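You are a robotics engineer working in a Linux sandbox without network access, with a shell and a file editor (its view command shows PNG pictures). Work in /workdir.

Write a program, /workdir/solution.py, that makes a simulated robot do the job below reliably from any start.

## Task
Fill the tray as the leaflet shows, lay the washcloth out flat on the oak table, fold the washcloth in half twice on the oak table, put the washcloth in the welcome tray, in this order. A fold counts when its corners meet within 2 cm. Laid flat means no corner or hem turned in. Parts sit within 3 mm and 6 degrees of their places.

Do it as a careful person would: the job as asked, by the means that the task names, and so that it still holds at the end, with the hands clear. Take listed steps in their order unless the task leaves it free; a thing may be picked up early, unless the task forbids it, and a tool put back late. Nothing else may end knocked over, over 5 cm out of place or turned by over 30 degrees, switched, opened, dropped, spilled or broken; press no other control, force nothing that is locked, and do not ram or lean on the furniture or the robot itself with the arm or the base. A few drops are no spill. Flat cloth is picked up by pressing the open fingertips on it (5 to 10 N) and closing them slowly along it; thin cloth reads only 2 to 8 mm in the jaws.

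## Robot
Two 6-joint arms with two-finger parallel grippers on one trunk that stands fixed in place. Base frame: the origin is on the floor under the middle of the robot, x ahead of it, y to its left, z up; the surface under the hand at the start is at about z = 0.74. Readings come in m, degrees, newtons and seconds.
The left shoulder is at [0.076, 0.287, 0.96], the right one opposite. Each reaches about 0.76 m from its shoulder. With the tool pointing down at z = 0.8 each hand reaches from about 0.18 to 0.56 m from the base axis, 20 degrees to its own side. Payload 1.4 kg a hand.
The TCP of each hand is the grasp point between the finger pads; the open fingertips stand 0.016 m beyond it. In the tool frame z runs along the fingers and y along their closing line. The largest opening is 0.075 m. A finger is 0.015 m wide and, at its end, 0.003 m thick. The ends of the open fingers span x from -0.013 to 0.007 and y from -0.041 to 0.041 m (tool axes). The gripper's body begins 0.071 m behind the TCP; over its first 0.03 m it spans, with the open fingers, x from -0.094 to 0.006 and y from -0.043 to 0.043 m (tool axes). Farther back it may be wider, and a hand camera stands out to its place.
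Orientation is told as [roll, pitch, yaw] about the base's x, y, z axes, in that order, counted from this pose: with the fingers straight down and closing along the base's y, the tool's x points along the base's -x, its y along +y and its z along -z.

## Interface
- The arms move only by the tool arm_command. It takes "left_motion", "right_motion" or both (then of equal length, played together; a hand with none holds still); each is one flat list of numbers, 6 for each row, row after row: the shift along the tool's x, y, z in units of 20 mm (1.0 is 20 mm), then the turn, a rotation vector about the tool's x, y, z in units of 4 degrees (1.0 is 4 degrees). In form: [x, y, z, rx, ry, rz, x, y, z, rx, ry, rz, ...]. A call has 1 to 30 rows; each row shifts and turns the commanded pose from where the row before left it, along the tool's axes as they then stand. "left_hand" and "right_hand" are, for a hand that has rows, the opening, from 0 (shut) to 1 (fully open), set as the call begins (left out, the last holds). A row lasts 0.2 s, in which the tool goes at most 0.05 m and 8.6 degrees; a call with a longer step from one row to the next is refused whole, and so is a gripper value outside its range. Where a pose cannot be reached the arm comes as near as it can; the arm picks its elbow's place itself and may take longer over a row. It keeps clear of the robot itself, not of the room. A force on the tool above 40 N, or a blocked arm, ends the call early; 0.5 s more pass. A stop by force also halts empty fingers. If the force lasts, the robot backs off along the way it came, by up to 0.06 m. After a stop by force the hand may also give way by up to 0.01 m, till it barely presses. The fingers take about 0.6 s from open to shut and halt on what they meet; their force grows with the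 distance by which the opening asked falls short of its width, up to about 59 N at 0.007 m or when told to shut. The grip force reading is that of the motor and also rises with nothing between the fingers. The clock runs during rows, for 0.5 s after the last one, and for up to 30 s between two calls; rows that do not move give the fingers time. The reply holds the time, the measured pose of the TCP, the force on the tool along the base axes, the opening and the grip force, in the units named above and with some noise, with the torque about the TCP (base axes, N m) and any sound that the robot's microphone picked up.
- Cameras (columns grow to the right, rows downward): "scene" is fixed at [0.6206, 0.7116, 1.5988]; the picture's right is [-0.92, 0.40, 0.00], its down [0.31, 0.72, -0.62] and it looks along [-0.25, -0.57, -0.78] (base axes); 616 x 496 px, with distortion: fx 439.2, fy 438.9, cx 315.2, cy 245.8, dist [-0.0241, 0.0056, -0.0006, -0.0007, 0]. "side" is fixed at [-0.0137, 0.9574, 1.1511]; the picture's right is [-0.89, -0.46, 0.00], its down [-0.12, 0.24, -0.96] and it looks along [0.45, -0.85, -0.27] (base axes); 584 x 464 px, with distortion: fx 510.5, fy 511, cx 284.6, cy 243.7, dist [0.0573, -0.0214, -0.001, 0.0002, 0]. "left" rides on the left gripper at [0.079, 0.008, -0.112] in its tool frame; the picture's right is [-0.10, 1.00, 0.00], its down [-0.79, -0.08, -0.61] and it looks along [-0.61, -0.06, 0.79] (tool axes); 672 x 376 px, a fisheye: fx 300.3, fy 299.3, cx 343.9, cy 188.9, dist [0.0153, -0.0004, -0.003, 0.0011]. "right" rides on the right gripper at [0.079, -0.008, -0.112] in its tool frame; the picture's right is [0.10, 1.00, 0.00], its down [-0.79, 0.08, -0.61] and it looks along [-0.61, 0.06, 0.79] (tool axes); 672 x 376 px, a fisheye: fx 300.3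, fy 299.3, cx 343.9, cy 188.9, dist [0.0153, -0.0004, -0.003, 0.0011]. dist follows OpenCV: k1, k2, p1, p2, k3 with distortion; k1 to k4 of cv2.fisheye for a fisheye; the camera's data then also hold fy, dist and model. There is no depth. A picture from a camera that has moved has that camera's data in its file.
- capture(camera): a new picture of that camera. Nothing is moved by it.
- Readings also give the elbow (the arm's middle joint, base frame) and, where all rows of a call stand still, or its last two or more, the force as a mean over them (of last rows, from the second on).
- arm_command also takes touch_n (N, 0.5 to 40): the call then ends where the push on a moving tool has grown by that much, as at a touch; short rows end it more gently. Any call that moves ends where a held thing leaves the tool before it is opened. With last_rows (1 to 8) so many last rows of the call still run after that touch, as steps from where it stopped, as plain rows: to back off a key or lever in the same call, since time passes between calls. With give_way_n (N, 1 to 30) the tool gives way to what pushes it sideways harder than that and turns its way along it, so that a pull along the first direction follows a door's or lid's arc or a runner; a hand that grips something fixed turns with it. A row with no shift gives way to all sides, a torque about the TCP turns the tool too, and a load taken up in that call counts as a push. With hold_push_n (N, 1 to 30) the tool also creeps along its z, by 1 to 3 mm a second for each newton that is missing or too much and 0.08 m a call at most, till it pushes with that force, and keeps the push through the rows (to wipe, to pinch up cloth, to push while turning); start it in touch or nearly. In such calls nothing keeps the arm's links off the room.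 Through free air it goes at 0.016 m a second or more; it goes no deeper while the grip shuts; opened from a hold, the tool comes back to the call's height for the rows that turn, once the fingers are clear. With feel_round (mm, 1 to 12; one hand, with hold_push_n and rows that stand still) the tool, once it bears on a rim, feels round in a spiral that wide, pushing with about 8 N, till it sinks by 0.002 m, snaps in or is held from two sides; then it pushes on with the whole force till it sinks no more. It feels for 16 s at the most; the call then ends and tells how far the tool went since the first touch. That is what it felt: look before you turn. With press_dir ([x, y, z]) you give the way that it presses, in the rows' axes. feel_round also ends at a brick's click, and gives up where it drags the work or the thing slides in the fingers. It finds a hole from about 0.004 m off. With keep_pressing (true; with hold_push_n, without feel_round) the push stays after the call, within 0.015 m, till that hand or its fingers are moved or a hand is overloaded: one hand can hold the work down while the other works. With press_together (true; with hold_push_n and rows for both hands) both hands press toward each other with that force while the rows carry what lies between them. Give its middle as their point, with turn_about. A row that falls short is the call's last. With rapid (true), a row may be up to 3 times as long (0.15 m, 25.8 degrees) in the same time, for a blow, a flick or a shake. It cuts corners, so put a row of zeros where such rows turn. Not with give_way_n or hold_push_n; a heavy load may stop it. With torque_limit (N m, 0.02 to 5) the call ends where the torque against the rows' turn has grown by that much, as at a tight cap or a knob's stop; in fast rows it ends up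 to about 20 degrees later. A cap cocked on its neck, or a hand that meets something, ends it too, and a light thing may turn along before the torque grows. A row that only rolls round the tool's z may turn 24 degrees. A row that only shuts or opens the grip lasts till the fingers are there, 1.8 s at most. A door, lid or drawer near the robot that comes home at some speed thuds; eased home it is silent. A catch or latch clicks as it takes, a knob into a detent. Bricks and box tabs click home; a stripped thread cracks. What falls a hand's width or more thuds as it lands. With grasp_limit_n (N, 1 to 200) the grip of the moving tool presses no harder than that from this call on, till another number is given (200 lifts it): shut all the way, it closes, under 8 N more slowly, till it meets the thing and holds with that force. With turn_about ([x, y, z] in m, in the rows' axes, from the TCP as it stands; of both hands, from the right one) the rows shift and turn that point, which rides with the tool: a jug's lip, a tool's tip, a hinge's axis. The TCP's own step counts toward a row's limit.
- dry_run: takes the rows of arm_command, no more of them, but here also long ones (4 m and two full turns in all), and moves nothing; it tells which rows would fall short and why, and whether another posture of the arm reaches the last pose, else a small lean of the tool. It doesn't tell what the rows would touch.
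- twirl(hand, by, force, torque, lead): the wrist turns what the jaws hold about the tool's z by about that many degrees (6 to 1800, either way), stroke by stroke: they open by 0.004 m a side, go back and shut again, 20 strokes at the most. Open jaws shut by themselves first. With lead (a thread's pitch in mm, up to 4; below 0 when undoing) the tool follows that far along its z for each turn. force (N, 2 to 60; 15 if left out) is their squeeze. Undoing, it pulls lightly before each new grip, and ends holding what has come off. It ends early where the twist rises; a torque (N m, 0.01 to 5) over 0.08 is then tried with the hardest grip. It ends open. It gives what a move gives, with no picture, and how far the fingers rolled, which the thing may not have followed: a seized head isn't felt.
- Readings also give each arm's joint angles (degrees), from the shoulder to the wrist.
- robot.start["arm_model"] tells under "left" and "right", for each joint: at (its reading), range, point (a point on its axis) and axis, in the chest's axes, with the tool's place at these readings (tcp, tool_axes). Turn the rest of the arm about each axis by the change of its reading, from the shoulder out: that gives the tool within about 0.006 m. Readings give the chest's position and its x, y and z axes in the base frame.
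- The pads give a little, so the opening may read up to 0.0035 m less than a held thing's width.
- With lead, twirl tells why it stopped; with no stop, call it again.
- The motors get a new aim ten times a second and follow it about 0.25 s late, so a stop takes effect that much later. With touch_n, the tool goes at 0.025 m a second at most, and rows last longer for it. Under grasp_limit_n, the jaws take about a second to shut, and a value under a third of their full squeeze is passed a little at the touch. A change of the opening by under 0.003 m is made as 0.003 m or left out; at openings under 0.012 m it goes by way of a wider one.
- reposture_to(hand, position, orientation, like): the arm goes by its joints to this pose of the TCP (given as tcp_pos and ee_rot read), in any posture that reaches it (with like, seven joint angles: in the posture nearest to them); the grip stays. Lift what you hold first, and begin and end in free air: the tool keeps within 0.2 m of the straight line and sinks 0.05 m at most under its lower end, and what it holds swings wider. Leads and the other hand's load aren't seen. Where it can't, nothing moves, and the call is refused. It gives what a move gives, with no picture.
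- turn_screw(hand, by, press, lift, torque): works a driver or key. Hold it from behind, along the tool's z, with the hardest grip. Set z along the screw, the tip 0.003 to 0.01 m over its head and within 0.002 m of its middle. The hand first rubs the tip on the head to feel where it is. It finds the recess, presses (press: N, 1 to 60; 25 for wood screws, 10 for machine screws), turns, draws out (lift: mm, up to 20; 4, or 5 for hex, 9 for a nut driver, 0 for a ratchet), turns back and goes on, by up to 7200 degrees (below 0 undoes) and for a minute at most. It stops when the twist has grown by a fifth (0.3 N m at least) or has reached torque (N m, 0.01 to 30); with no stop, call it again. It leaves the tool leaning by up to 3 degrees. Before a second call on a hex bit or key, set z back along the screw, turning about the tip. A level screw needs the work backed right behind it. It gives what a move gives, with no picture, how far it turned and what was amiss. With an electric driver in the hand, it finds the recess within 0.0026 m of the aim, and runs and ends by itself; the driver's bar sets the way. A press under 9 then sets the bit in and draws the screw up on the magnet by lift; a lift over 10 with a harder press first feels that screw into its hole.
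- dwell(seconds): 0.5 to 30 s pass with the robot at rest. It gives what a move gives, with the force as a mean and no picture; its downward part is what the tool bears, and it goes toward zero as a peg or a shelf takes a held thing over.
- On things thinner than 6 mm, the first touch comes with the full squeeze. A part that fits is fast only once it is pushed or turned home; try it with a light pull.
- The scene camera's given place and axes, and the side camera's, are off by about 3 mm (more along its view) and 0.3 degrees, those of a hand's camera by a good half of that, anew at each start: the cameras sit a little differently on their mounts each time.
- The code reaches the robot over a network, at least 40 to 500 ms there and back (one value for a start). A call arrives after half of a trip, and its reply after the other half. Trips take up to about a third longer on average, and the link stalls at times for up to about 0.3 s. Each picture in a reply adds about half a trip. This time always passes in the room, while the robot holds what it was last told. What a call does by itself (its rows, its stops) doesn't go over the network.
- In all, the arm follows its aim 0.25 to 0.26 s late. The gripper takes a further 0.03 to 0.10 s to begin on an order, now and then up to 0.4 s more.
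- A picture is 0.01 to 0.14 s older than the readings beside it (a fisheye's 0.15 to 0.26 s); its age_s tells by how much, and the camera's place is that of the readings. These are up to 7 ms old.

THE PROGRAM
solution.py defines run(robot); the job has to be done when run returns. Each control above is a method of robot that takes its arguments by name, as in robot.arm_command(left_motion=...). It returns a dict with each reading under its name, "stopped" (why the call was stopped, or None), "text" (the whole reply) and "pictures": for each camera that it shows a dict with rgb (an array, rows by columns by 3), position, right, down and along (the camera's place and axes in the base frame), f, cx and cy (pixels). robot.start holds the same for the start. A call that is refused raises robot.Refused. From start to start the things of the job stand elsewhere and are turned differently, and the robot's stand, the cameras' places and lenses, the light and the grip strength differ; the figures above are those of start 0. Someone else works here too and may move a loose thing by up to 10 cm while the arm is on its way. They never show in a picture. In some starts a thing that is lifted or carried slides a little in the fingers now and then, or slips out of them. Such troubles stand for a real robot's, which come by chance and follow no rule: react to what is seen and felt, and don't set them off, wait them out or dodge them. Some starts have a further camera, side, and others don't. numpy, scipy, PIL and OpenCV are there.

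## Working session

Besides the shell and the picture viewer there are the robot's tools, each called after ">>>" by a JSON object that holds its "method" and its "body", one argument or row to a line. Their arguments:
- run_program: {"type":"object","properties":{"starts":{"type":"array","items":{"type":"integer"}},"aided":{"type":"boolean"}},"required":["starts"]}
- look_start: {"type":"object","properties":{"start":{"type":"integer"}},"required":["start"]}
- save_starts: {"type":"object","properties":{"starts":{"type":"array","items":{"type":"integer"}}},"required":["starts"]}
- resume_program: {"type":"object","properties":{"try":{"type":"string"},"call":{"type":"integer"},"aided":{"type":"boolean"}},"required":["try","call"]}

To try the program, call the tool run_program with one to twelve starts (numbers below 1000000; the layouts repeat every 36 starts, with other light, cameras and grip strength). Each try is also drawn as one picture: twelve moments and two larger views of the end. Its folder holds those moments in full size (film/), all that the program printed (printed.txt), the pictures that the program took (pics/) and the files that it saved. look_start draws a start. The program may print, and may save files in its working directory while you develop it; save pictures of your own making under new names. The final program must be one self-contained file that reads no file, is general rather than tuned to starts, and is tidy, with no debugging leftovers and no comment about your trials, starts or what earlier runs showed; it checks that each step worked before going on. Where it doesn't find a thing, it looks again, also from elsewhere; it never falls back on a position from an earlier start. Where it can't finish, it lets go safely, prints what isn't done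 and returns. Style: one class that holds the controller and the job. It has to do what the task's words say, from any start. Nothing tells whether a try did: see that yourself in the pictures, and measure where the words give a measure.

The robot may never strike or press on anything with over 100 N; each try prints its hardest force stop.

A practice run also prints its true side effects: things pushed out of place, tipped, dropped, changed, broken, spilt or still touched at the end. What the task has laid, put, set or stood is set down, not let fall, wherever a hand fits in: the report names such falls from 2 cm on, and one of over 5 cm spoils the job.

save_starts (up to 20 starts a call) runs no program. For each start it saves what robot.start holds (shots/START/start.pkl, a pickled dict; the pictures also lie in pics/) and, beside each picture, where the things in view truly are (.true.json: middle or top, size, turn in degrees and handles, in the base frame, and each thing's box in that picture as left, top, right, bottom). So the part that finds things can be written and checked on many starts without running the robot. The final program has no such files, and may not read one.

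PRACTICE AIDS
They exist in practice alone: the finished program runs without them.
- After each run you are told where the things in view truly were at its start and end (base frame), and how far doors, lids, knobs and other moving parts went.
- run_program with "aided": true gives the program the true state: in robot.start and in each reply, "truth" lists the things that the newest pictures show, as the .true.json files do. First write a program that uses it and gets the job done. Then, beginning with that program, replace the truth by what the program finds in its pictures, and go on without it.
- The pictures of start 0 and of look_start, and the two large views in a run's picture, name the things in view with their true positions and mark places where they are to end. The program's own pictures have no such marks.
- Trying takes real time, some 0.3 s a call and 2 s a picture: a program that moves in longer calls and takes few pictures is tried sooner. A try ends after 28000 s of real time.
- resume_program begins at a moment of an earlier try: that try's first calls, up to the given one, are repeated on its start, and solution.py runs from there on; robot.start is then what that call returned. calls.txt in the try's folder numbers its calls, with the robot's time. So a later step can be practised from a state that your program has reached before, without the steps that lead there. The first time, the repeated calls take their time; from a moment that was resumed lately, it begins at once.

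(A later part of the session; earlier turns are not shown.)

```bash
cd /workdir/dev; ls; wc -l src/*.py; cat src/h_cloth.py
```

```text
__pycache__
build.py
calib.pkl
common.py
cv.py
cz.py
devtools.py
devtools_names.py
e1.py
e2.py
e3.py
e4.py
ed.py
exp
fs.py
fs1.py
fs2.py
go.sh
job.py
kin.py
lg.py
ov.py
rp.py
sheet.py
src
src_ctx10a
src_ctx11a
src_ctx12a
src_ctx13a
src_ctx6
src_ctx9a
st.py
t1.py
t10.py
t11.py
t12.py
t13.py
t14.py
t15.py
t16.py
t17.py
t18.py
t19.py
t2.py
t20.py
t21.py
t22.py
t23.py
t24.py
t25.py
t26.py
t27.py
t28.py
t29.py
t3.py
t30.py
t31.py
t32.py
t33.py
t34.py
t35.py
t36.py
t4.py
t40.py
t41.py
t42.py
t43.py
t44.py
t45.py
t46.py
t47.py
t48.py
t5.py
t50.py
t51.py
t52.py
t53.py
t54.py
t55.py
t56.py
t57.py
t58.py
t59.py
t6.py
t60.py
t61.py
t62.py
t63.py
t64.py
t65.py
t66.py
t67.py
t68.py
t69.py
t7.py
t70.py
t71.py
t72.py
t73.py
t74.py
t75.py
t76.py
t77.py
t78.py
t79.py
t8.py
t80.py
t81.py
t82.py
t83.py
t84.py
t85.py
t86.py
t87.py
t88.py
t89.py
t9.py
trayfit.py
zoom.py
   175 src/a_head.py
   233 src/b_arm.py
   266 src/c_sight.py
   223 src/d_plan.py
    14 src/e_reach.py
   254 src/f_find.py
   643 src/g_parts.py
   568 src/h_cloth.py
    79 src/i_job.py
  2455 total

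    # ------------------------------------------------------------------ seeing the cloth

    def footprint(self, views, middle, half, height=0.004):
        """The cloth's outline near a spot, counterclockwise in even steps, and where the pictures cut it off; None if it is not there."""
        grid = self.level_grid(np.subtract(middle[:2], half), np.add(middle[:2], half), TABLE + height, STEP)
        votes, seen = np.zeros((2,) + grid.shape[:2])
        for view in views:
            pixels = self.project(view, grid)
            weight = self.clear(view, pixels) * unit(view["place"] - grid)[..., 2] ** 16
            votes += weight * self.sample(self.likeness(view, "cloth"), pixels)
            seen += weight
        mask = ndimage.gaussian_filter(votes / (seen + 1e-12), 0.6) > 0.5
        contours = cv2.findContours(np.uint8(ndimage.binary_closing(mask, iterations=2) | mask), cv2.RETR_EXTERNAL, cv2.CHAIN_APPROX_NONE)[0]
        contour = max(contours, key=cv2.contourArea, default=None)
        if contour is None or cv2.contourArea(contour) * STEP ** 2 < 0.001:
            return None, None
        j, i = contour[:, 0].T
        points = np.c_[ndimage.gaussian_filter1d(grid[i, j], 1, axis=0, mode="wrap"), ~ndimage.binary_erosion(seen > 1e-9, iterations=2)[i, j]]
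        points = points if enclosed(points) > 0 else points[::-1]
        run = np.cumsum(size((points - np.roll(points, 1, 0))[:, :2]))
        points = self.resample(np.arange(0, run[-1], STEP), run, points, period=run[-1])
        return points[:, :3], points[:, 3] > 0

    def see_cloth(self, about, height=0.004):
        """The whole outline of the cloth, from as many pictures as it takes, beginning with these points."""
        views, places = [], [self.patch(self.site + [x, y, 0], 0.17) for x, y in ((0, 0), (0, 0.22), (0, -0.25), (0.2, 0))]
        for _ in range(8):
            views.append(self.observe(HANDS, about, 0.34, 0, views, 0.2))
            views = [view for view in views if view is not None]
            outline, cut = self.footprint(views, self.site, 0.55, height)
            if outline is not None and not cut.any():
                self.cloth_views = views
                return outline
            if outline is not None:
                about = np.r_[self.patch(outline[cut][cut.sum() // 2], 0.06), outline[cut][::10]]
            elif places:
                about = places.pop(0)
        raise RuntimeError("the washcloth is not to be seen")

    @staticmethod
    def tips(outline, cut=None):
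        """The corners of an outline: index, point, angle and inward heading."""
        count = round(0.022 / STEP)
        before, after = (heading((np.roll(outline, shift, 0) - outline).T) for shift in (count, -count))
        angle = (before - after) % 360
        sharpest = (angle == ndimage.minimum_filter1d(angle, count + 1, mode="wrap")) & (angle < 140)
        if cut is not None:
            sharpest &= ~ndimage.maximum_filter1d(cut, count + 1, mode="wrap")
        return [dict(index=k, point=outline[k], angle=angle[k], inward=after[k] + angle[k] / 2) for k in np.flatnonzero(sharpest)]

    @staticmethod
    def between(outline, one, two):
        """The stretch of an outline from one corner to another."""
        return np.roll(outline, -one["index"], 0)[:(two["index"] - one["index"]) % len(outline) + 1]

    def hems(self, outline):
        """Pairs of corners, with how unlike the ends of one whole hem they look."""
        pairs = []
        for one, two in itertools.permutations(self.tips(outline), 2):
            arc = self.between(outline, one, two)
            if size(arc[-1] - arc[0]) > 0.1:
                courses = np.unwrap(heading((arc[10:] - arc[:-10]).T), period=360)
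                dents = np.clip(-np.diff(courses[::8]), 0, None).sum()
                blunt = sum(max(tip["angle"] - 95, 0) / 20 + max(70 - tip["angle"], 0) / 60 for tip in (one, two))
                doubled = sum(size((tip["point"] - point)[:2]) < 0.05 for tip in (one, two) for point in self.doubled)
                pairs.append((abs(len(arc) * STEP - CLOTH) / 0.04 + dents / 50 + np.ptp(courses) / 100 + blunt + 1.5 * doubled, one, two))
        return sorted(pairs, key=lambda pair: pair[0])

    def square(self, outline):
        """The corners of a cloth that lies open, from the near left one on counterclockwise, and how far it is from flat."""
        tips = [tip for tip in self.tips(outline) if tip["angle"] < 115]
        if len(tips) != 4:
            return None, np.inf
        faults = [(1 - enclosed(outline) / CLOTH ** 2) * CLOTH]
        for one, two in zip(tips, tips[1:] + tips[:1]):
            arc = self.between(outline, one, two)
            faults += [CLOTH - size(arc[-1] - arc[0]), 1.3 * abs((arc - arc[0]) @ np.cross(UP, unit(arc[-1] - arc[0]))).max()]
        corners = np.array([tip["point"] - 0.002 * toward(tip["inward"]) for tip in tips])
        return np.roll(corners, -(corners[:, 0] - corners[:, 1]).argmin(), 0), max(faults)

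    def tip_again(self, view, known):
        """The point at which to pinch a corner, from a closer picture; the corner may stand up from the table."""
        tips = []
        for height in (0.006, 0.022, 0.04):
            outline, cut = self.footprint([view], known["point"], 0.09, height)
            tips += [(size((tip["point"] - known["point"])[:2]) + abs(wrap(tip["inward"] - known["inward"])) / 3000 + height / 3, tip)
                     for tip in ([] if outline is None else self.tips(outline, cut))]
        _, tip = min(tips + [(0.06, known)], key=lambda pair: pair[0])
        point = tip["point"] + 0.022 * toward(tip["inward"])
        if tip is known and self.sample(self.likeness(view, "cloth"), self.project(view, point[None]))[0] < 0.5:
            raise RuntimeError("the washcloth's corner is not where it was")
        self.say("tip again", tip is not known, (tip["point"] - known["point"]) * 1000)
        return point

    def box(self, outline):
        """Middle, forward and leftward directions and half sizes of the rectangle round an outline."""
        middle, _, angle = cv2.minAreaRect(np.float32(outline[:, :2]))
        ahead = toward(wrap(angle, 90))
        left = np.cross(UP, ahead)
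        return spot(middle, TABLE), ahead, left, np.ptp(outline @ ahead) / 2, np.ptp(outline @ left) / 2

    def hem(self, view, point, out, reach=0.035):
        """How far beyond a point the cloth ends in a level direction; None if a picture does not show it."""
        offsets = np.arange(-reach, reach, 0.001)
        lines = point + offsets[:, None, None] * out + np.linspace(-0.008, 0.008, 5)[:, None] * np.cross(UP, out)
        pixels = self.project(view, lines)
        like, free = self.sample(self.likeness(view, "cloth"), pixels) > 0.5, self.clear(view, pixels)
        ends = ndimage.binary_erosion(free, np.ones((5, 1)))[:-1] & like[:-1] & ~like[1:]
        found = [offsets[np.flatnonzero(column)[-1]] + 0.0005 for column in ends.T if column.any()]
        return np.median(found) if len(found) > 2 else None

    def corner(self, view, guess, one, two, reach=0.035):
        """Where a picture shows the corner whose hems face these two ways; None if it does not."""
        for _ in range(2):
            for out, other in ((one, two), (two, one)):
                beyond = self.hem(view, guess - 0.025 * other, out, reach)
                if beyond is None:
                    return None
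                guess = guess + beyond * out
        return guess

    def find_site(self, views):
        """Choose where the cloth is to be spread: beside the tray, just inside the table's near edge."""
        grid = self.level_grid((0.13, self.tray[1] - 0.2), (self.tray[0] - 0.12, self.tray[1] + 0.45), TABLE, STEP)
        rises, seen = np.zeros((2, len(grid) - 2))
        for view in views:
            pixels = self.project(view, grid)
            free = self.clear(view, pixels)
            bright, free = self.sample(self.tints(view), pixels)[..., 2], free[2:] & free[:-2]
            rises += (np.clip(bright[2:] - bright[:-2], -0.3, 0.3) * free).sum(1)
            seen += free.sum(1)
        self.edge = grid[(rises / (seen + 100)).argmax() + 1, 0, 0]
        self.site = np.array([max(self.edge + 0.034, 0.235) + CLOTH / 2, max(self.tray[1] + 0.29, 0.03), TABLE])

    # ------------------------------------------------------------------ handling the cloth

    def pinches(self, hand, point, across, opening, skews=(0,)):
        """Ways to pinch at a spot with the jaws closing about along a heading, the best first."""
        side, skew, pitch = (np.ravel(axis) for axis in np.meshgrid((90, -90), skews, np.arange(-45, 41, 5)))
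        out = heading(point - self.arm[hand]["base"])
        yaws = out + wrap(across + side + skew - out)
        tools = facing(yaws, pitch)
        places = spot(point, self.floor(point) + 0.004) - TIP * tools[..., 2]
        costs = np.max([self.strain(hand, places, tools, np.full(len(yaws), width), ()) for width in (opening, opening / 2, 0)], 0)
        costs += abs(skew) / 30 + abs(pitch + 5) / 30
        return [dict(hand=hand, point=point, yaw=yaws[k], tool=tools[k], cost=costs[k]) for k in np.argsort(costs)
                if np.isfinite(costs[k]) and point[0] - abs(tools[k, 0, 1]) * opening / 2 > self.edge - 0.002]

    def pair(self, options, opening):
        """The easiest two of these pinches, one for each hand, in which the hands keep apart; None if there are none."""
        best, bodies = {}, []
        for hand in HANDS:
            best[hand] = sorted(options[hand], key=lambda option: option["cost"])[:25]
            if not best[hand]:
                return None
            points, tools = (np.array([option[key] for option in best[hand]]) for key in ("point", "tool"))
            places = points - TIP * tools[..., 2]
            bodies.append(self.body(hand, np.stack([self.joints_for(hand, places + far * self.retreat(tools), tools) for far in (0, 0.1)], 1), opening))
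        gaps = self.apart((bodies[0][0][:, None], bodies[0][1]), bodies[1]).min(-1)
        costs = np.where(gaps > 0.065, np.add.outer(*([option["cost"] for option in best[hand]] for hand in HANDS)), np.inf)
        choice = np.unravel_index(costs.argmin(), costs.shape)
        return {hand: best[hand][k] for hand, k in zip(HANDS, choice)} if np.isfinite(costs.min()) else None

    def by_tips(self, hand, point, tool, ease=True):
        """The tool pose that brings the fingertips to a point."""
        tool = self.eased(hand, point - TIP * tool[:, 2], tool) if ease else tool
        return point - TIP * tool[:, 2], tool

    def clearance(self, poses, width):
        """Distance between the two arms at tool poses."""
        return self.apart(*(self.body(hand, self.joints_for(hand, *poses[hand]), width) for hand in HANDS))

    def abreast(self, points, tools):
        """Tool poses that bring both hands' fingertips to points, leaning apart as far as the hands need."""
        hinge = np.cross(UP, unit(points["left"] - points["right"]))
        for lean in np.radians(range(0, 60, 8)):
            poses = {hand: self.by_tips(hand, points[hand], turn(-self.arm[hand]["side"] * lean * hinge) @ tools[hand]) for hand in HANDS}
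            if self.clearance(poses, 0.02) > 0.065:
                break
        return poses

    def hover(self, grips, opening):
        """Bring hands over the spots of their pinches, and look."""
        for hand in HANDS:
            if hand not in grips:
                self.park(hand)
        for aside in np.arange(0, 0.07, 0.015):
            poses = {hand: self.clear_pose(hand, grip["point"] - TIP * grip["tool"][:, 2] - [0, aside * self.arm[hand]["side"], 0],
                                           grip["tool"], self.retreat(grip["tool"])) for hand, grip in grips.items()}
            if len(poses) < 2 or self.clearance(poses, JAW) > 0.06:
                break
        try:
            for hand, pose in poses.items():
                self.travel(hand, self.joints_for(hand, *pose), opening)
                self.busy.add(hand)
        finally:
            self.busy.clear()
        return {hand: self.look(hand) for hand in grips}

    def haul(self, paths, step=0.025, **options):
        """Straight moves with cloth in the jaws."""
        why = self.glide(paths, step, stray=0.06, **options)
        if why or min(self.width(hand) for hand in paths) < 0.001:
            raise RuntimeError(f"the washcloth is no longer held as it was: {why}")

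    def press(self, grips, height, force):
        """Press the fingertips on the cloth; returns the tool poses at which they meet it."""
        poses = {hand: self.by_tips(hand, spot(grip["point"], self.floor(grip["point"]) + height), grip["tool"], False) for hand, grip in grips.items()}
        if self.glide({hand: [(place + 0.04 * self.retreat(tool), tool), (place + 0.012 * UP, tool)] for hand, (place, tool) in poses.items()},
                      0.02, stray=0.03):
            raise RuntimeError("the hands cannot get down to the washcloth")
        rests = {hand: self.joints_for(hand, *pose) for hand, pose in poses.items()}
        self.play({hand: q + np.outer((0, 0.5, 1, 1), self.bearing(hand, q, -force * UP) - q) for hand, q in rests.items()})
        return poses

    def pinch(self, grips, height=0.002, force=8):
        """Press the open fingertips on the cloth, shut them and lift a little."""
        poses = self.press(grips, height, force)
        self.hold_still(list(grips), 2, 0.0, grasp_limit_n=200)
        self.play({hand: self.joints_for(hand, place + np.outer((0, 0.008, 0.016, 0.016), UP), np.array([tool] * 4))
                   for hand, (place, tool) in poses.items()})
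        self.say("pinched", [round(self.width(hand) * 1000, 1) for hand in grips])
        if min(self.width(hand) for hand in grips) < 0.001:
            raise RuntimeError("the fingers have not caught the washcloth")
< truncated lines 356-459 >
...grip = min(grips, key=lambda grip: grip["cost"] + 8 * size((np.array(stations) - self.arm[grip["hand"]]["base"])[:, :2]).max())
            hand = grip["hand"]
            self.hover({hand: grip}, 0.06)
            self.pinch({hand: grip}, height)
            self.haul({hand: [self.by_tips(hand, station, grip["tool"]) for station in stations]})
            self.let_go([hand], 0.06)
        return bool(grips)

    def nudge(self, outline, shift, ranks):
        """Draw the cloth along the table by a part of its outline that ranks first."""
        for k in np.argsort(ranks)[:120:10]:
            point = outline[k] + 0.03 * unit(outline.mean(0) - outline[k])
            if self.drag(point, heading(shift), [spot(point + share * shift, self.floor(point + share * shift) + rise)
                                                 for share, rise in ((0, 0.03), (0.3, 0.025), (0.7, 0.02), (1, 0.012))]):
                return

    def uncover(self, name):
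        """Draw the cloth off a part that was last seen at its edge, or aside if a part is nowhere to be seen."""
        if self.clues or name in self.things and self.tray_local(self.middle(name))[1] < TRAY_HALF[1]:
            return
        outline = self.see_cloth(self.patch(self.site, 0.17))
        if name in self.things:
            gaps = size(outline[:, None, :2] - np.array(self.things[name]["posts"])[:, :2]).min(1)
            self.say("uncover", name, gaps.min())
            if gaps.min() < 0.012:
                self.nudge(outline, 0.07 * unit(spot(outline.mean(0) - self.middle(name), 0)), abs(gaps - 0.035))
        else:
            shift = spot(self.site + [0, 0.06 * np.sign(self.site[1] - outline[:, 1].mean()), 0] - outline.mean(0), 0)
            self.say("uncover", name, shift)
            self.nudge(outline, shift, -outline @ shift)

    def tumble(self, outline):
        """Lift the cloth by its rightmost corner, so that it hangs open, and lay it down with its lowest corner on the right."""
        for tip in sorted(self.tips(outline), key=lambda tip: tip["point"][1] + self.dice.uniform(0, 0.05)):
            point = tip["point"] + 0.022 * toward(tip["inward"])
            top = self.site + [0, -0.09, 0.42]
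            stations = [spot(point + share * (top - point), TABLE + height) for share, height in ((0, 0.06), (0.4, 0.2), (0.8, 0.34), (1, 0.42))]
            stations += [self.site + [0, y, height] for y, height in ((-0.02, 0.3), (0.08, 0.16), (0.16, 0.05), (0.18, 0.012))]
            self.say("tumble", point)
            if self.drag(point, tip["inward"] + 90, stations, 0.002):
                return

    def flatten(self):
        """Lay the cloth out flat at its site; returns its corners."""
        last, before, strokes = "spread", float(self.folded), []
        for attempt in range(2 * self.patience):
            outline = self.see_cloth(self.patch(self.site, 0.17))
            (corners, fault), share = self.square(outline), enclosed(outline) / CLOTH ** 2
            self.report("seen", outline, fault)
            placed = fault < 0.06 and abs(heading(corners[3] - corners[0])) < 15 and self.near_grips(corners)
            if placed and fault < 0.012 + 0.001 * min(attempt, 8):
                return corners
            with self.attempt(self.abandon_cloth):
                if placed and strokes:
                    self.say("smooth", self.smooth(corners, strokes.pop(0)))
                    continue
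                hems = [(cost + self.dice.uniform(0, 0.15 * attempt), one, two) for cost, one, two in self.hems(outline)]
                plans = [(cost, self.plan_spread(one, two)) for cost, one, two in hems[:6]]
                _, plan = min(((cost + 0.4 * share * plan["cost"], plan) for cost, plan in plans if plan), key=lambda pair: pair[0], default=(0, None))
                self.say("hems", " ".join(f"{c:.1f}/{p['cost'] if p else 99:.1f}" for c, p in plans))
                shift = self.site + [0.02, 0, 0] - spot((outline.min(0) + outline.max(0)) / 2, TABLE)
                stuck = share < min(before + 0.05, 0.7) if last == "spread" else last == "tumble" and self.doubled
                before = share
                if last != "nudge" and not stuck and size(shift) > 0.03 and hems and not plans[0][1]:
                    last = "nudge"
                    self.say("nudge", shift)
                    self.nudge(outline, shift, -outline @ shift)
                elif plan and not stuck:
                    last, strokes = "spread", [(0, 1), (3, 2)]
                    self.say("spread", plan["way"], *[np.r_[g["tip"]["point"][:2] * 1000, g["yaw"], g["end"]].round() for g in plan["grips"].values()])
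                    self.spread(**plan)
                else:
                    last = "tumble"
                    self.tumble(outline)
        raise RuntimeError("the washcloth does not lie flat")

    # ------------------------------------------------------------------ folding and stowing the cloth

    def near_grips(self, corners):
        """The pinches with which both hands take the near hem of the open cloth by its ends; None if they cannot."""
        left, options = unit(corners[0] - corners[1]), {}
        back = np.cross(UP, left)
        for hand, corner in zip(HANDS, corners):
            side = self.arm[hand]["side"]
            options[hand] = [grip for grip in self.pinches(hand, corner - 0.014 * back + 0.018 * side * left, heading(back), 0.033, (0, -15, 15))
                             if abs(grip["yaw"] - heading(left) + 90 - 90 * side) < 20]
        return self.pair(options, 0.033)

    def fold_over(self, corners):
        """Fold the flat cloth's near hem onto its far one, with a hand at each corner.

        The top layer is laid a little to the left, since it takes the inner way round the second fold.
        """
        ahead, left = unit(corners[2:].sum(0) - corners[:2].sum(0)), unit(corners[0] - corners[1])
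        near, far, out = dict(zip(HANDS, corners[:2])), dict(zip(HANDS, corners[:1:-1])), dict(zip(HANDS, (left, -left)))
        grips = self.near_grips(corners)
        for hand, view in self.hover(grips, 0.033).items():
            found = self.corner(view, near[hand], np.cross(UP, left), out[hand], 0.02)
            if found is None:
                raise RuntimeError("the washcloth's corner is not where it was")
            grips[hand]["point"] = grips[hand]["point"] + found - near[hand]
        self.pinch(grips)
        self.folded = True
        self.report("pinched")
        starts = {hand: grip["point"] for hand, grip in grips.items()}
        pull = np.clip(starts["left"][0] / 2 + starts["right"][0] / 2 - 0.24, 0, None) * ahead
        far = {hand: far[hand] - pull for hand in HANDS}
        flaps = {hand: np.interp(self.width(hand), (0.0023, 0.0033, 0.005), (0.02, 0.03, 0.035)) * ahead + 0.018 * out[hand] for hand in HANDS}
        ends = {hand: far[hand] - flaps[hand] for hand in HANDS}

        def path(stations):
            path = [self.abreast({hand: spot(starts[hand] - pull + share * (ends[hand] - starts[hand] + pull), TABLE + height) for hand in HANDS},
                                 {hand: turn(np.radians(roll) * left) @ facing(grips[hand]["yaw"], -5) for hand in HANDS}) for share, height, roll in stations]
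            return {hand: [station[hand] for station in path] for hand in HANDS}

        self.haul(path(((0, 0.025, 0), (0.1, 0.05, 0), (0.3, 0.085, 7), (0.5, 0.1, 14), (0.7, 0.085, 25))), 0.02)
        for hand in HANDS:
            found = self.corner(self.look(hand), far[hand] - 0.01 * ahead, ahead, out[hand])
            self.spy.log[-1].update(found=found)
            if found is not None:
                far[hand], ends[hand] = found, found - flaps[hand]
        spare = size(ends["left"] - ends["right"]) - size(starts["left"] - starts["right"]) - 0.008
        ends = {hand: ends[hand] - spare / 2 * out[hand] + 0.007 * left for hand in HANDS}
        self.haul(path(((0.85, 0.055, 35), (0.94, 0.028, 35))), 0.015)
        for hand in HANDS:
            view, point = self.look(hand), spot(far[hand] - 0.008 * out[hand], TABLE + 0.004)
            beyond = self.hem(view, point, ahead, 0.025), self.hem(view, point - CLOTH / 2 * ahead - 0.012 * out[hand] + 0.005 * UP, -ahead)
            self.say("bottom layer", hand, [b and round(b * 1000) for b in beyond])
            if None not in beyond:
                ends[hand] = ends[hand] + np.clip(sum(beyond) / 2, -0.008, 0.008) * ahead
        self.report("short")
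        self.haul(path(((1, 0.025, 35), (1, 0.016, 35))), 0.01)
        self.report("over")
        self.let_go(HANDS, 0.03, 0.02 * ahead + 0.02 * UP)

    def fold_across(self, outline):
        """Fold the right end of the once folded cloth onto its left end."""
        middle, ahead, left, depth, length = self.box(outline)
        hand, hem, inset = "left", middle + depth * ahead + 0.006 * UP, 0.021 * left - 0.05 * ahead
        grip = next((grip for grip in self.pinches(hand, hem - length * left + inset, heading(left), 0.042) if abs(grip["yaw"]) < 90), None)
        if not grip:
            raise RuntimeError("the washcloth's end is out of reach")
        found = self.corner(self.hover({hand: grip}, 0.042)[hand], hem - length * left, ahead, -left, 0.02)
        if found is None:
            raise RuntimeError("the washcloth's end is not where it was")
        start = grip["point"] = found + inset
        self.pinch({hand: grip}, 0.003)
        self.report("pinched")
        if self.width(hand) < 0.004:
            raise RuntimeError("the fingers have not caught both layers of the washcloth")
        target, flap = hem + (length - 0.012) * left + 0.01 * UP, np.interp(self.width(hand), (0.004, 0.007), (0.018, 0.028))

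        def path(stations):
            end = target - 0.041 * ahead - flap * left
            return {hand: [self.by_tips(hand, spot(start + share * (end - start), TABLE + height), turn(-np.radians(roll) * ahead) @ grip["tool"])
                           for share, height, roll in stations]}

        self.haul(path(((0.1, 0.045, 0), (0.3, 0.085, 9), (0.5, 0.1, 18), (0.7, 0.085, 32))), 0.02)
        found = self.corner(self.look(hand), target, ahead, left)
        self.spy.log[-1].update(found=found)
        target = target if found is None else found
        self.haul(path(((0.85, 0.062, 45), (0.94, 0.036, 45))), 0.015)
        self.peek(spot(target - 0.075 * ahead - 0.12 * left, TABLE))
        self.haul(path(((1, 0.033, 45), (1, 0.024, 45))), 0.01)
        self.report("over")
        self.let_go([hand], 0.035, 0.02 * left + 0.02 * UP)

    def layers(self, outline):
        """How many times a cloth with this outline is neatly folded: 2, 1, or else 0."""
        _, _, _, depth, length = self.box(outline)
        neat = enclosed(outline) > 0.85 * 4 * depth * length and 0.14 < 2 * depth < 0.17
        return neat * (2 * (0.14 < 2 * length < 0.172) + (0.285 < 2 * length < 0.322))

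    def fold_twice(self):
        """Lay the cloth out flat and fold it twice, beginning anew where a fold goes wrong."""
        done = tries = 0
        for _ in range(self.patience):
            corners = None if done else self.flatten()
            with self.attempt(self.abandon_cloth):
                self.fold_across(outline) if done else self.fold_over(corners)
            outline = self.see_cloth(self.patch((0.45, self.site[1] + 0.07 * done), (0.1, 0.17 - 0.07 * done)), 0.008 + 0.004 * done)
            count = self.layers(outline)
            self.report(f"fold{done + 1}", outline, np.array(self.box(outline)[3:]) * 2000, count)
            if count == 2 and done:
                return
            tries = tries + 1 if done else 0
            done = int(count == 1 and tries < 3)
        raise RuntimeError("the washcloth is not folded")

    def draw_in(self, outline):
        """Take the folded cloth by its closed fold and draw it over the rim into the tray's bay.

        The hand leans back over the cloth on the way, which keeps the layers from sliding on each other.
        """
        middle, ahead, left, _, length = self.box(outline)
        point, frame = middle - (length - 0.04) * left + 0.012 * UP, turn([0, 0, self.tray[2]])
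        bay = self.tray_points([BAY[0], 0, BAY_FLOOR])
        x, y, _ = (point - bay) @ frame
        stations = [(point + 0.012 * UP - 0.01 * left, 0, 10)] * int(y > 0.15) + [(bay + frame @ [share * x, run, rise], -swing * x, 40) for share, run, rise, swing in (
            (0.4, 0.24, 0.045, 180), (0.05, 0.19, 0.065, 100), (0, 0.13, 0.065, 20), (0, 0.05, 0.055, 0), (0, 0.01, 0.035, 0),
            (0, -0.02, 0.015, 0)) if run < max(y - 0.02, -0.01)]

        def poses(grip):
            square = turn(np.radians(-heading(ahead)) * UP) @ grip["tool"]
            return [(station, frame @ turn(np.radians(yaw) * UP) @ turn([-np.radians(roll), 0, 0]) @ square) for station, yaw, roll in stations]

        grips = [grip for hand in HANDS for grip in self.pinches(hand, point, heading(left), 0.064, (0, -15, 15)) if abs(grip["yaw"]) < 90]
        for grip in grips:
            station, tool = poses(grip)[-1]
            grip["cost"] += 6 * size(twist(self.by_tips(grip["hand"], station, tool)[1] @ tool.T)) + 8 * size((bay - self.arm[grip["hand"]]["base"])[:2])
        if not grips:
            raise RuntimeError("the washcloth's fold is out of reach")
        grip = min(grips, key=lambda grip: grip["cost"])
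        hand = grip["hand"]
        beyond = self.hem(self.hover({hand: grip}, 0.064)[hand], point - 0.04 * left, -left, 0.02)
        if beyond is None:
            raise RuntimeError("the washcloth's fold is not where it was")
        grip["point"] = point - beyond * left
        self.pinch({hand: grip}, 0.006)
        self.report("pinched", None, hand, np.degrees(np.arcsin(grip["tool"][2, 0])), x, y)
        if self.width(hand) < 0.008:
            raise RuntimeError("the fingers have not caught all layers of the washcloth")
        self.haul({hand: [self.by_tips(hand, *pose) for pose in poses(grip)]}, 0.015)
        self.report("in", None, np.degrees(twist(self.pose(hand)[1] @ poses(grip)[-1][1].T)).round())
        self.let_go([hand], 0.06)

    def stow(self):
        """Put the folded cloth into the tray's bay."""
        about = self.patch((0.45, self.site[1] + 0.07), 0.1)
        for attempt in range(self.patience):
            self.refind_tray()
            outline = self.see_cloth(about, 0.018 if attempt else 0.012)
            beyond = (abs(self.tray_local(outline)[:, :2] - (BAY[0], 0)) - BAY[1:]).max()
            self.report("stowed" if attempt else "before", outline, np.array(self.box(outline)[3:]) * 2000, beyond, heading(self.box(outline)[1]))
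            if beyond < 0.004 * attempt:
                return
            with self.attempt(self.abandon_cloth):
                self.draw_in(outline)
                about = self.patch(self.tray_points([BAY[0], 0, 0]), 0.11)
        raise RuntimeError("the washcloth is not in the tray")
```

```bash
cd /workdir/dev; sed -n 222,345p src/h_cloth.py
```

```text
                   for hand, (place, tool) in poses.items()})
        self.say("pinched", [round(self.width(hand) * 1000, 1) for hand in grips])
        if min(self.width(hand) for hand in grips) < 0.001:
            raise RuntimeError("the fingers have not caught the washcloth")

    def let_go(self, hands, opening, sweep=np.zeros(3)):
        """Open the jaws, draw them off the cloth and take the hands up; notes where they leave a corner that is doubled."""
        self.doubled = [self.pose(hand)[0] for hand in hands if self.width(hand) > 0.0062]
        self.hold_still(hands, 1, opening)
        with contextlib.suppress(RuntimeError):
            ends = {hand: self.by_tips(hand, place + TIP * tool[:, 2] + sweep, tool) for hand, (place, tool) in zip(hands, map(self.goal, hands))}
            self.glide({hand: [end, self.clear_pose(hand, *end)] for hand, end in ends.items()}, 0.015, stray=0.06)
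        self.withdraw(hands)

    def abandon_cloth(self):
        """After a mishap: lower whatever part of the cloth is still held onto its site, and let go."""
        holding = [hand for hand in HANDS if 0.001 < self.width(hand) < 0.02]
        for hand in HANDS:
            if hand not in holding:
                self.hold_still([hand], 1, 0.06)
                self.withdraw([hand])
        if holding:
            points, tools = ({hand: self.goal(hand)[k] for hand in holding} for k in (0, 1))
            middle = np.mean(list(points.values()), 0)
            shift = spot(np.clip(middle - self.site, -0.08, 0.08) + self.site - middle, 0) * (middle[2] > TABLE + 0.1)
            for share in (1, 0):
                ends = {hand: spot(point + shift, self.floor(point + shift) + 0.012 + share * (point[2] - TABLE - 0.02)) for hand, point in points.items()}
                poses = self.abreast(ends, tools) if len(holding) == 2 else {hand: self.by_tips(hand, ends[hand], tools[hand]) for hand in holding}
                self.glide({hand: [pose] for hand, pose in poses.items()}, 0.02, stray=1)
            self.let_go(holding, 0.06)

    def span(self, pose):
        """Distance between the two hands' fingertips, as they stand or as commanded."""
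        left, right = (place + TIP * tool[:, 2] for place, tool in map(pose, HANDS))
        return size(left - right)

    # ------------------------------------------------------------------ laying the cloth out

    def plan_spread(self, one, two):
        """The easiest way to take a hem by its two corners and bring it square before the robot; None if there is none."""
        chord, plans = heading(two["point"] - one["point"]), []
        for hands, way in ((HANDS, -1), (HANDS[::-1], 1)):
            swing, options = wrap(90 * way - chord), {}
            if abs(swing) > 110:
                continue
            for hand, tip, diagonal in zip(hands, (one, two), (45, 135)):
                options[hand] = self.pinches(hand, tip["point"] + 0.022 * toward(tip["inward"]), tip["inward"] + 90, 0.06, range(-60, 61, 15))
                out = heading(self.site + [way * 0.13, -0.125 * self.arm[hand]["side"], 0] - self.arm[hand]["base"])
                for option in options[hand]:
                    off = option["yaw"] + swing + wrap(chord + diagonal - tip["inward"]) - out
                    option.update(tip=tip, end=out + np.clip(off, -80, 80), cost=option["cost"] + max(abs(off) - 80, 0) / 15)
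            grips = self.pair(options, 0.06)
            if grips:
                plans.append(dict(grips=grips, way=way, cost=sum(grip["cost"] for grip in grips.values()) + abs(swing) / 90 + 3 * (way > 0)))
        return min(plans, key=lambda plan: plan["cost"], default=None)

    def spread(self, grips, way, **_):
        """Lift the cloth by two corners, pull the hem between them straight, and lay the cloth out while drawing it along."""
        for hand, view in self.hover(grips, 0.06).items():
            grips[hand]["point"] = self.tip_again(view, grips[hand]["tip"])
        self.pinch(grips)
        first, line = (grips["left"]["point"] + grips["right"]["point"]) / 2, spot(grips["left"]["point"] - grips["right"]["point"], 0)

        def poses(stations):
            """Paths through stations (middle, gap, share of the turn)."""
            path = [self.abreast(
                {hand: middle - self.arm[hand]["side"] * gap / 2 * toward(90 + (1 - share) * wrap(heading(line) - 90)) for hand in HANDS},
                {hand: facing(grip["yaw"] + share * (grip["end"] - grip["yaw"]), -10) for hand, grip in grips.items()})
                for middle, gap, share in stations]
            return {hand: [station[hand] for station in path] for hand in HANDS}

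        top, gap = np.array([0.38, self.site[1], TABLE + 0.33]), min(size(line), 0.22)
        self.haul(poses([(spot(first + share * (top - first), TABLE + height), size(line) + share * (gap - size(line)), share)
                         for share, height in ((0, 0.07), (0.3, 0.16), (0.65, 0.25), (1, 0.33))]))
        while gap < 0.42 and self.span(self.goal) - self.span(self.pose) < 0.012:
            gap += 0.02
            self.haul(poses([(top, gap, 1)]), 0.01, rest=1)
        gap = self.span(self.pose) + 0.003
        self.say("taut", gap)
        run = 0.357 if way < 0 else min(0.357, self.site[0] - 0.07)
        stations = [(self.site + [way * (0.124 - share * run), 0, height], gap, 1) for share, height in (
            (1, 0.31), (0.93, 0.275), (0.735, 0.215), (0.37, 0.115), (0.09, 0.04), (0, 0.008))]
        self.haul(poses(stations[:1]), 0.02, rest=4)
        self.haul(poses(stations[1:]))
        self.let_go(HANDS, 0.06)

    def smooth(self, corners, ends):
        """Stroke two corners of the open cloth outward, so that its hems straighten; False if the hands cannot."""
        outs = {hand: unit(corners[k] - corners.mean(0)) for hand, k in zip(HANDS, ends)}
        grips = self.pair({hand: self.pinches(hand, corners[k], 0, 0.012, range(-90, 90, 15)) for hand, k in zip(HANDS, ends)}, 0.012)
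        if grips:
            for hand, grip in grips.items():
                grip["point"] = grip["point"] - 0.024 * outs[hand]
            self.hover(grips, 0.012)
            tracks = {}
            for hand, (place, tool) in self.press(grips, 0.004, 4).items():
                postures = self.joints_for(hand, place + np.outer((0.005, 0.01, 0.015, 0.02, 0.025, 0.025), outs[hand]), np.array([tool] * 6))
                tracks[hand] = np.array([self.bearing(hand, q, -4 * UP) for q in postures] + [postures[-1]])
            self.play(tracks)
            self.let_go(HANDS, 0.025)
            self.doubled = []
        return bool(grips)

    def drag(self, point, across, stations, height=0.004):
        """Pinch the cloth with one hand and draw it through stations; False if no hand can."""
        grips = [grip for hand in HANDS for grip in self.pinches(hand, point, across, 0.06, range(-75, 76, 15))[:1]]
        if grips:
            grip = min(grips, key=lambda grip: grip["cost"] + 8 * size((np.array(stations) - self.arm[grip["hand"]]["base"])[:, :2]).max())
            hand = grip["hand"]
            self.hover({hand: grip}, 0.06)
            self.pinch({hand: grip}, height)
            self.haul({hand: [self.by_tips(hand, station, grip["tool"]) for station in stations]})
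            self.let_go([hand], 0.06)
        return bool(grips)

    def nudge(self, outline, shift, ranks):
        """Draw the cloth along the table by a part of its outline that ranks first."""
        for k in np.argsort(ranks)[:120:10]:
            point = outline[k] + 0.03 * unit(outline.mean(0) - outline[k])
            if self.drag(point, heading(shift), [spot(point + share * shift, self.floor(point + share * shift) + rise)
                                                 for share, rise in ((0, 0.03), (0.3, 0.025), (0.7, 0.02), (1, 0.012))]):
                return

    def uncover(self, name):
```

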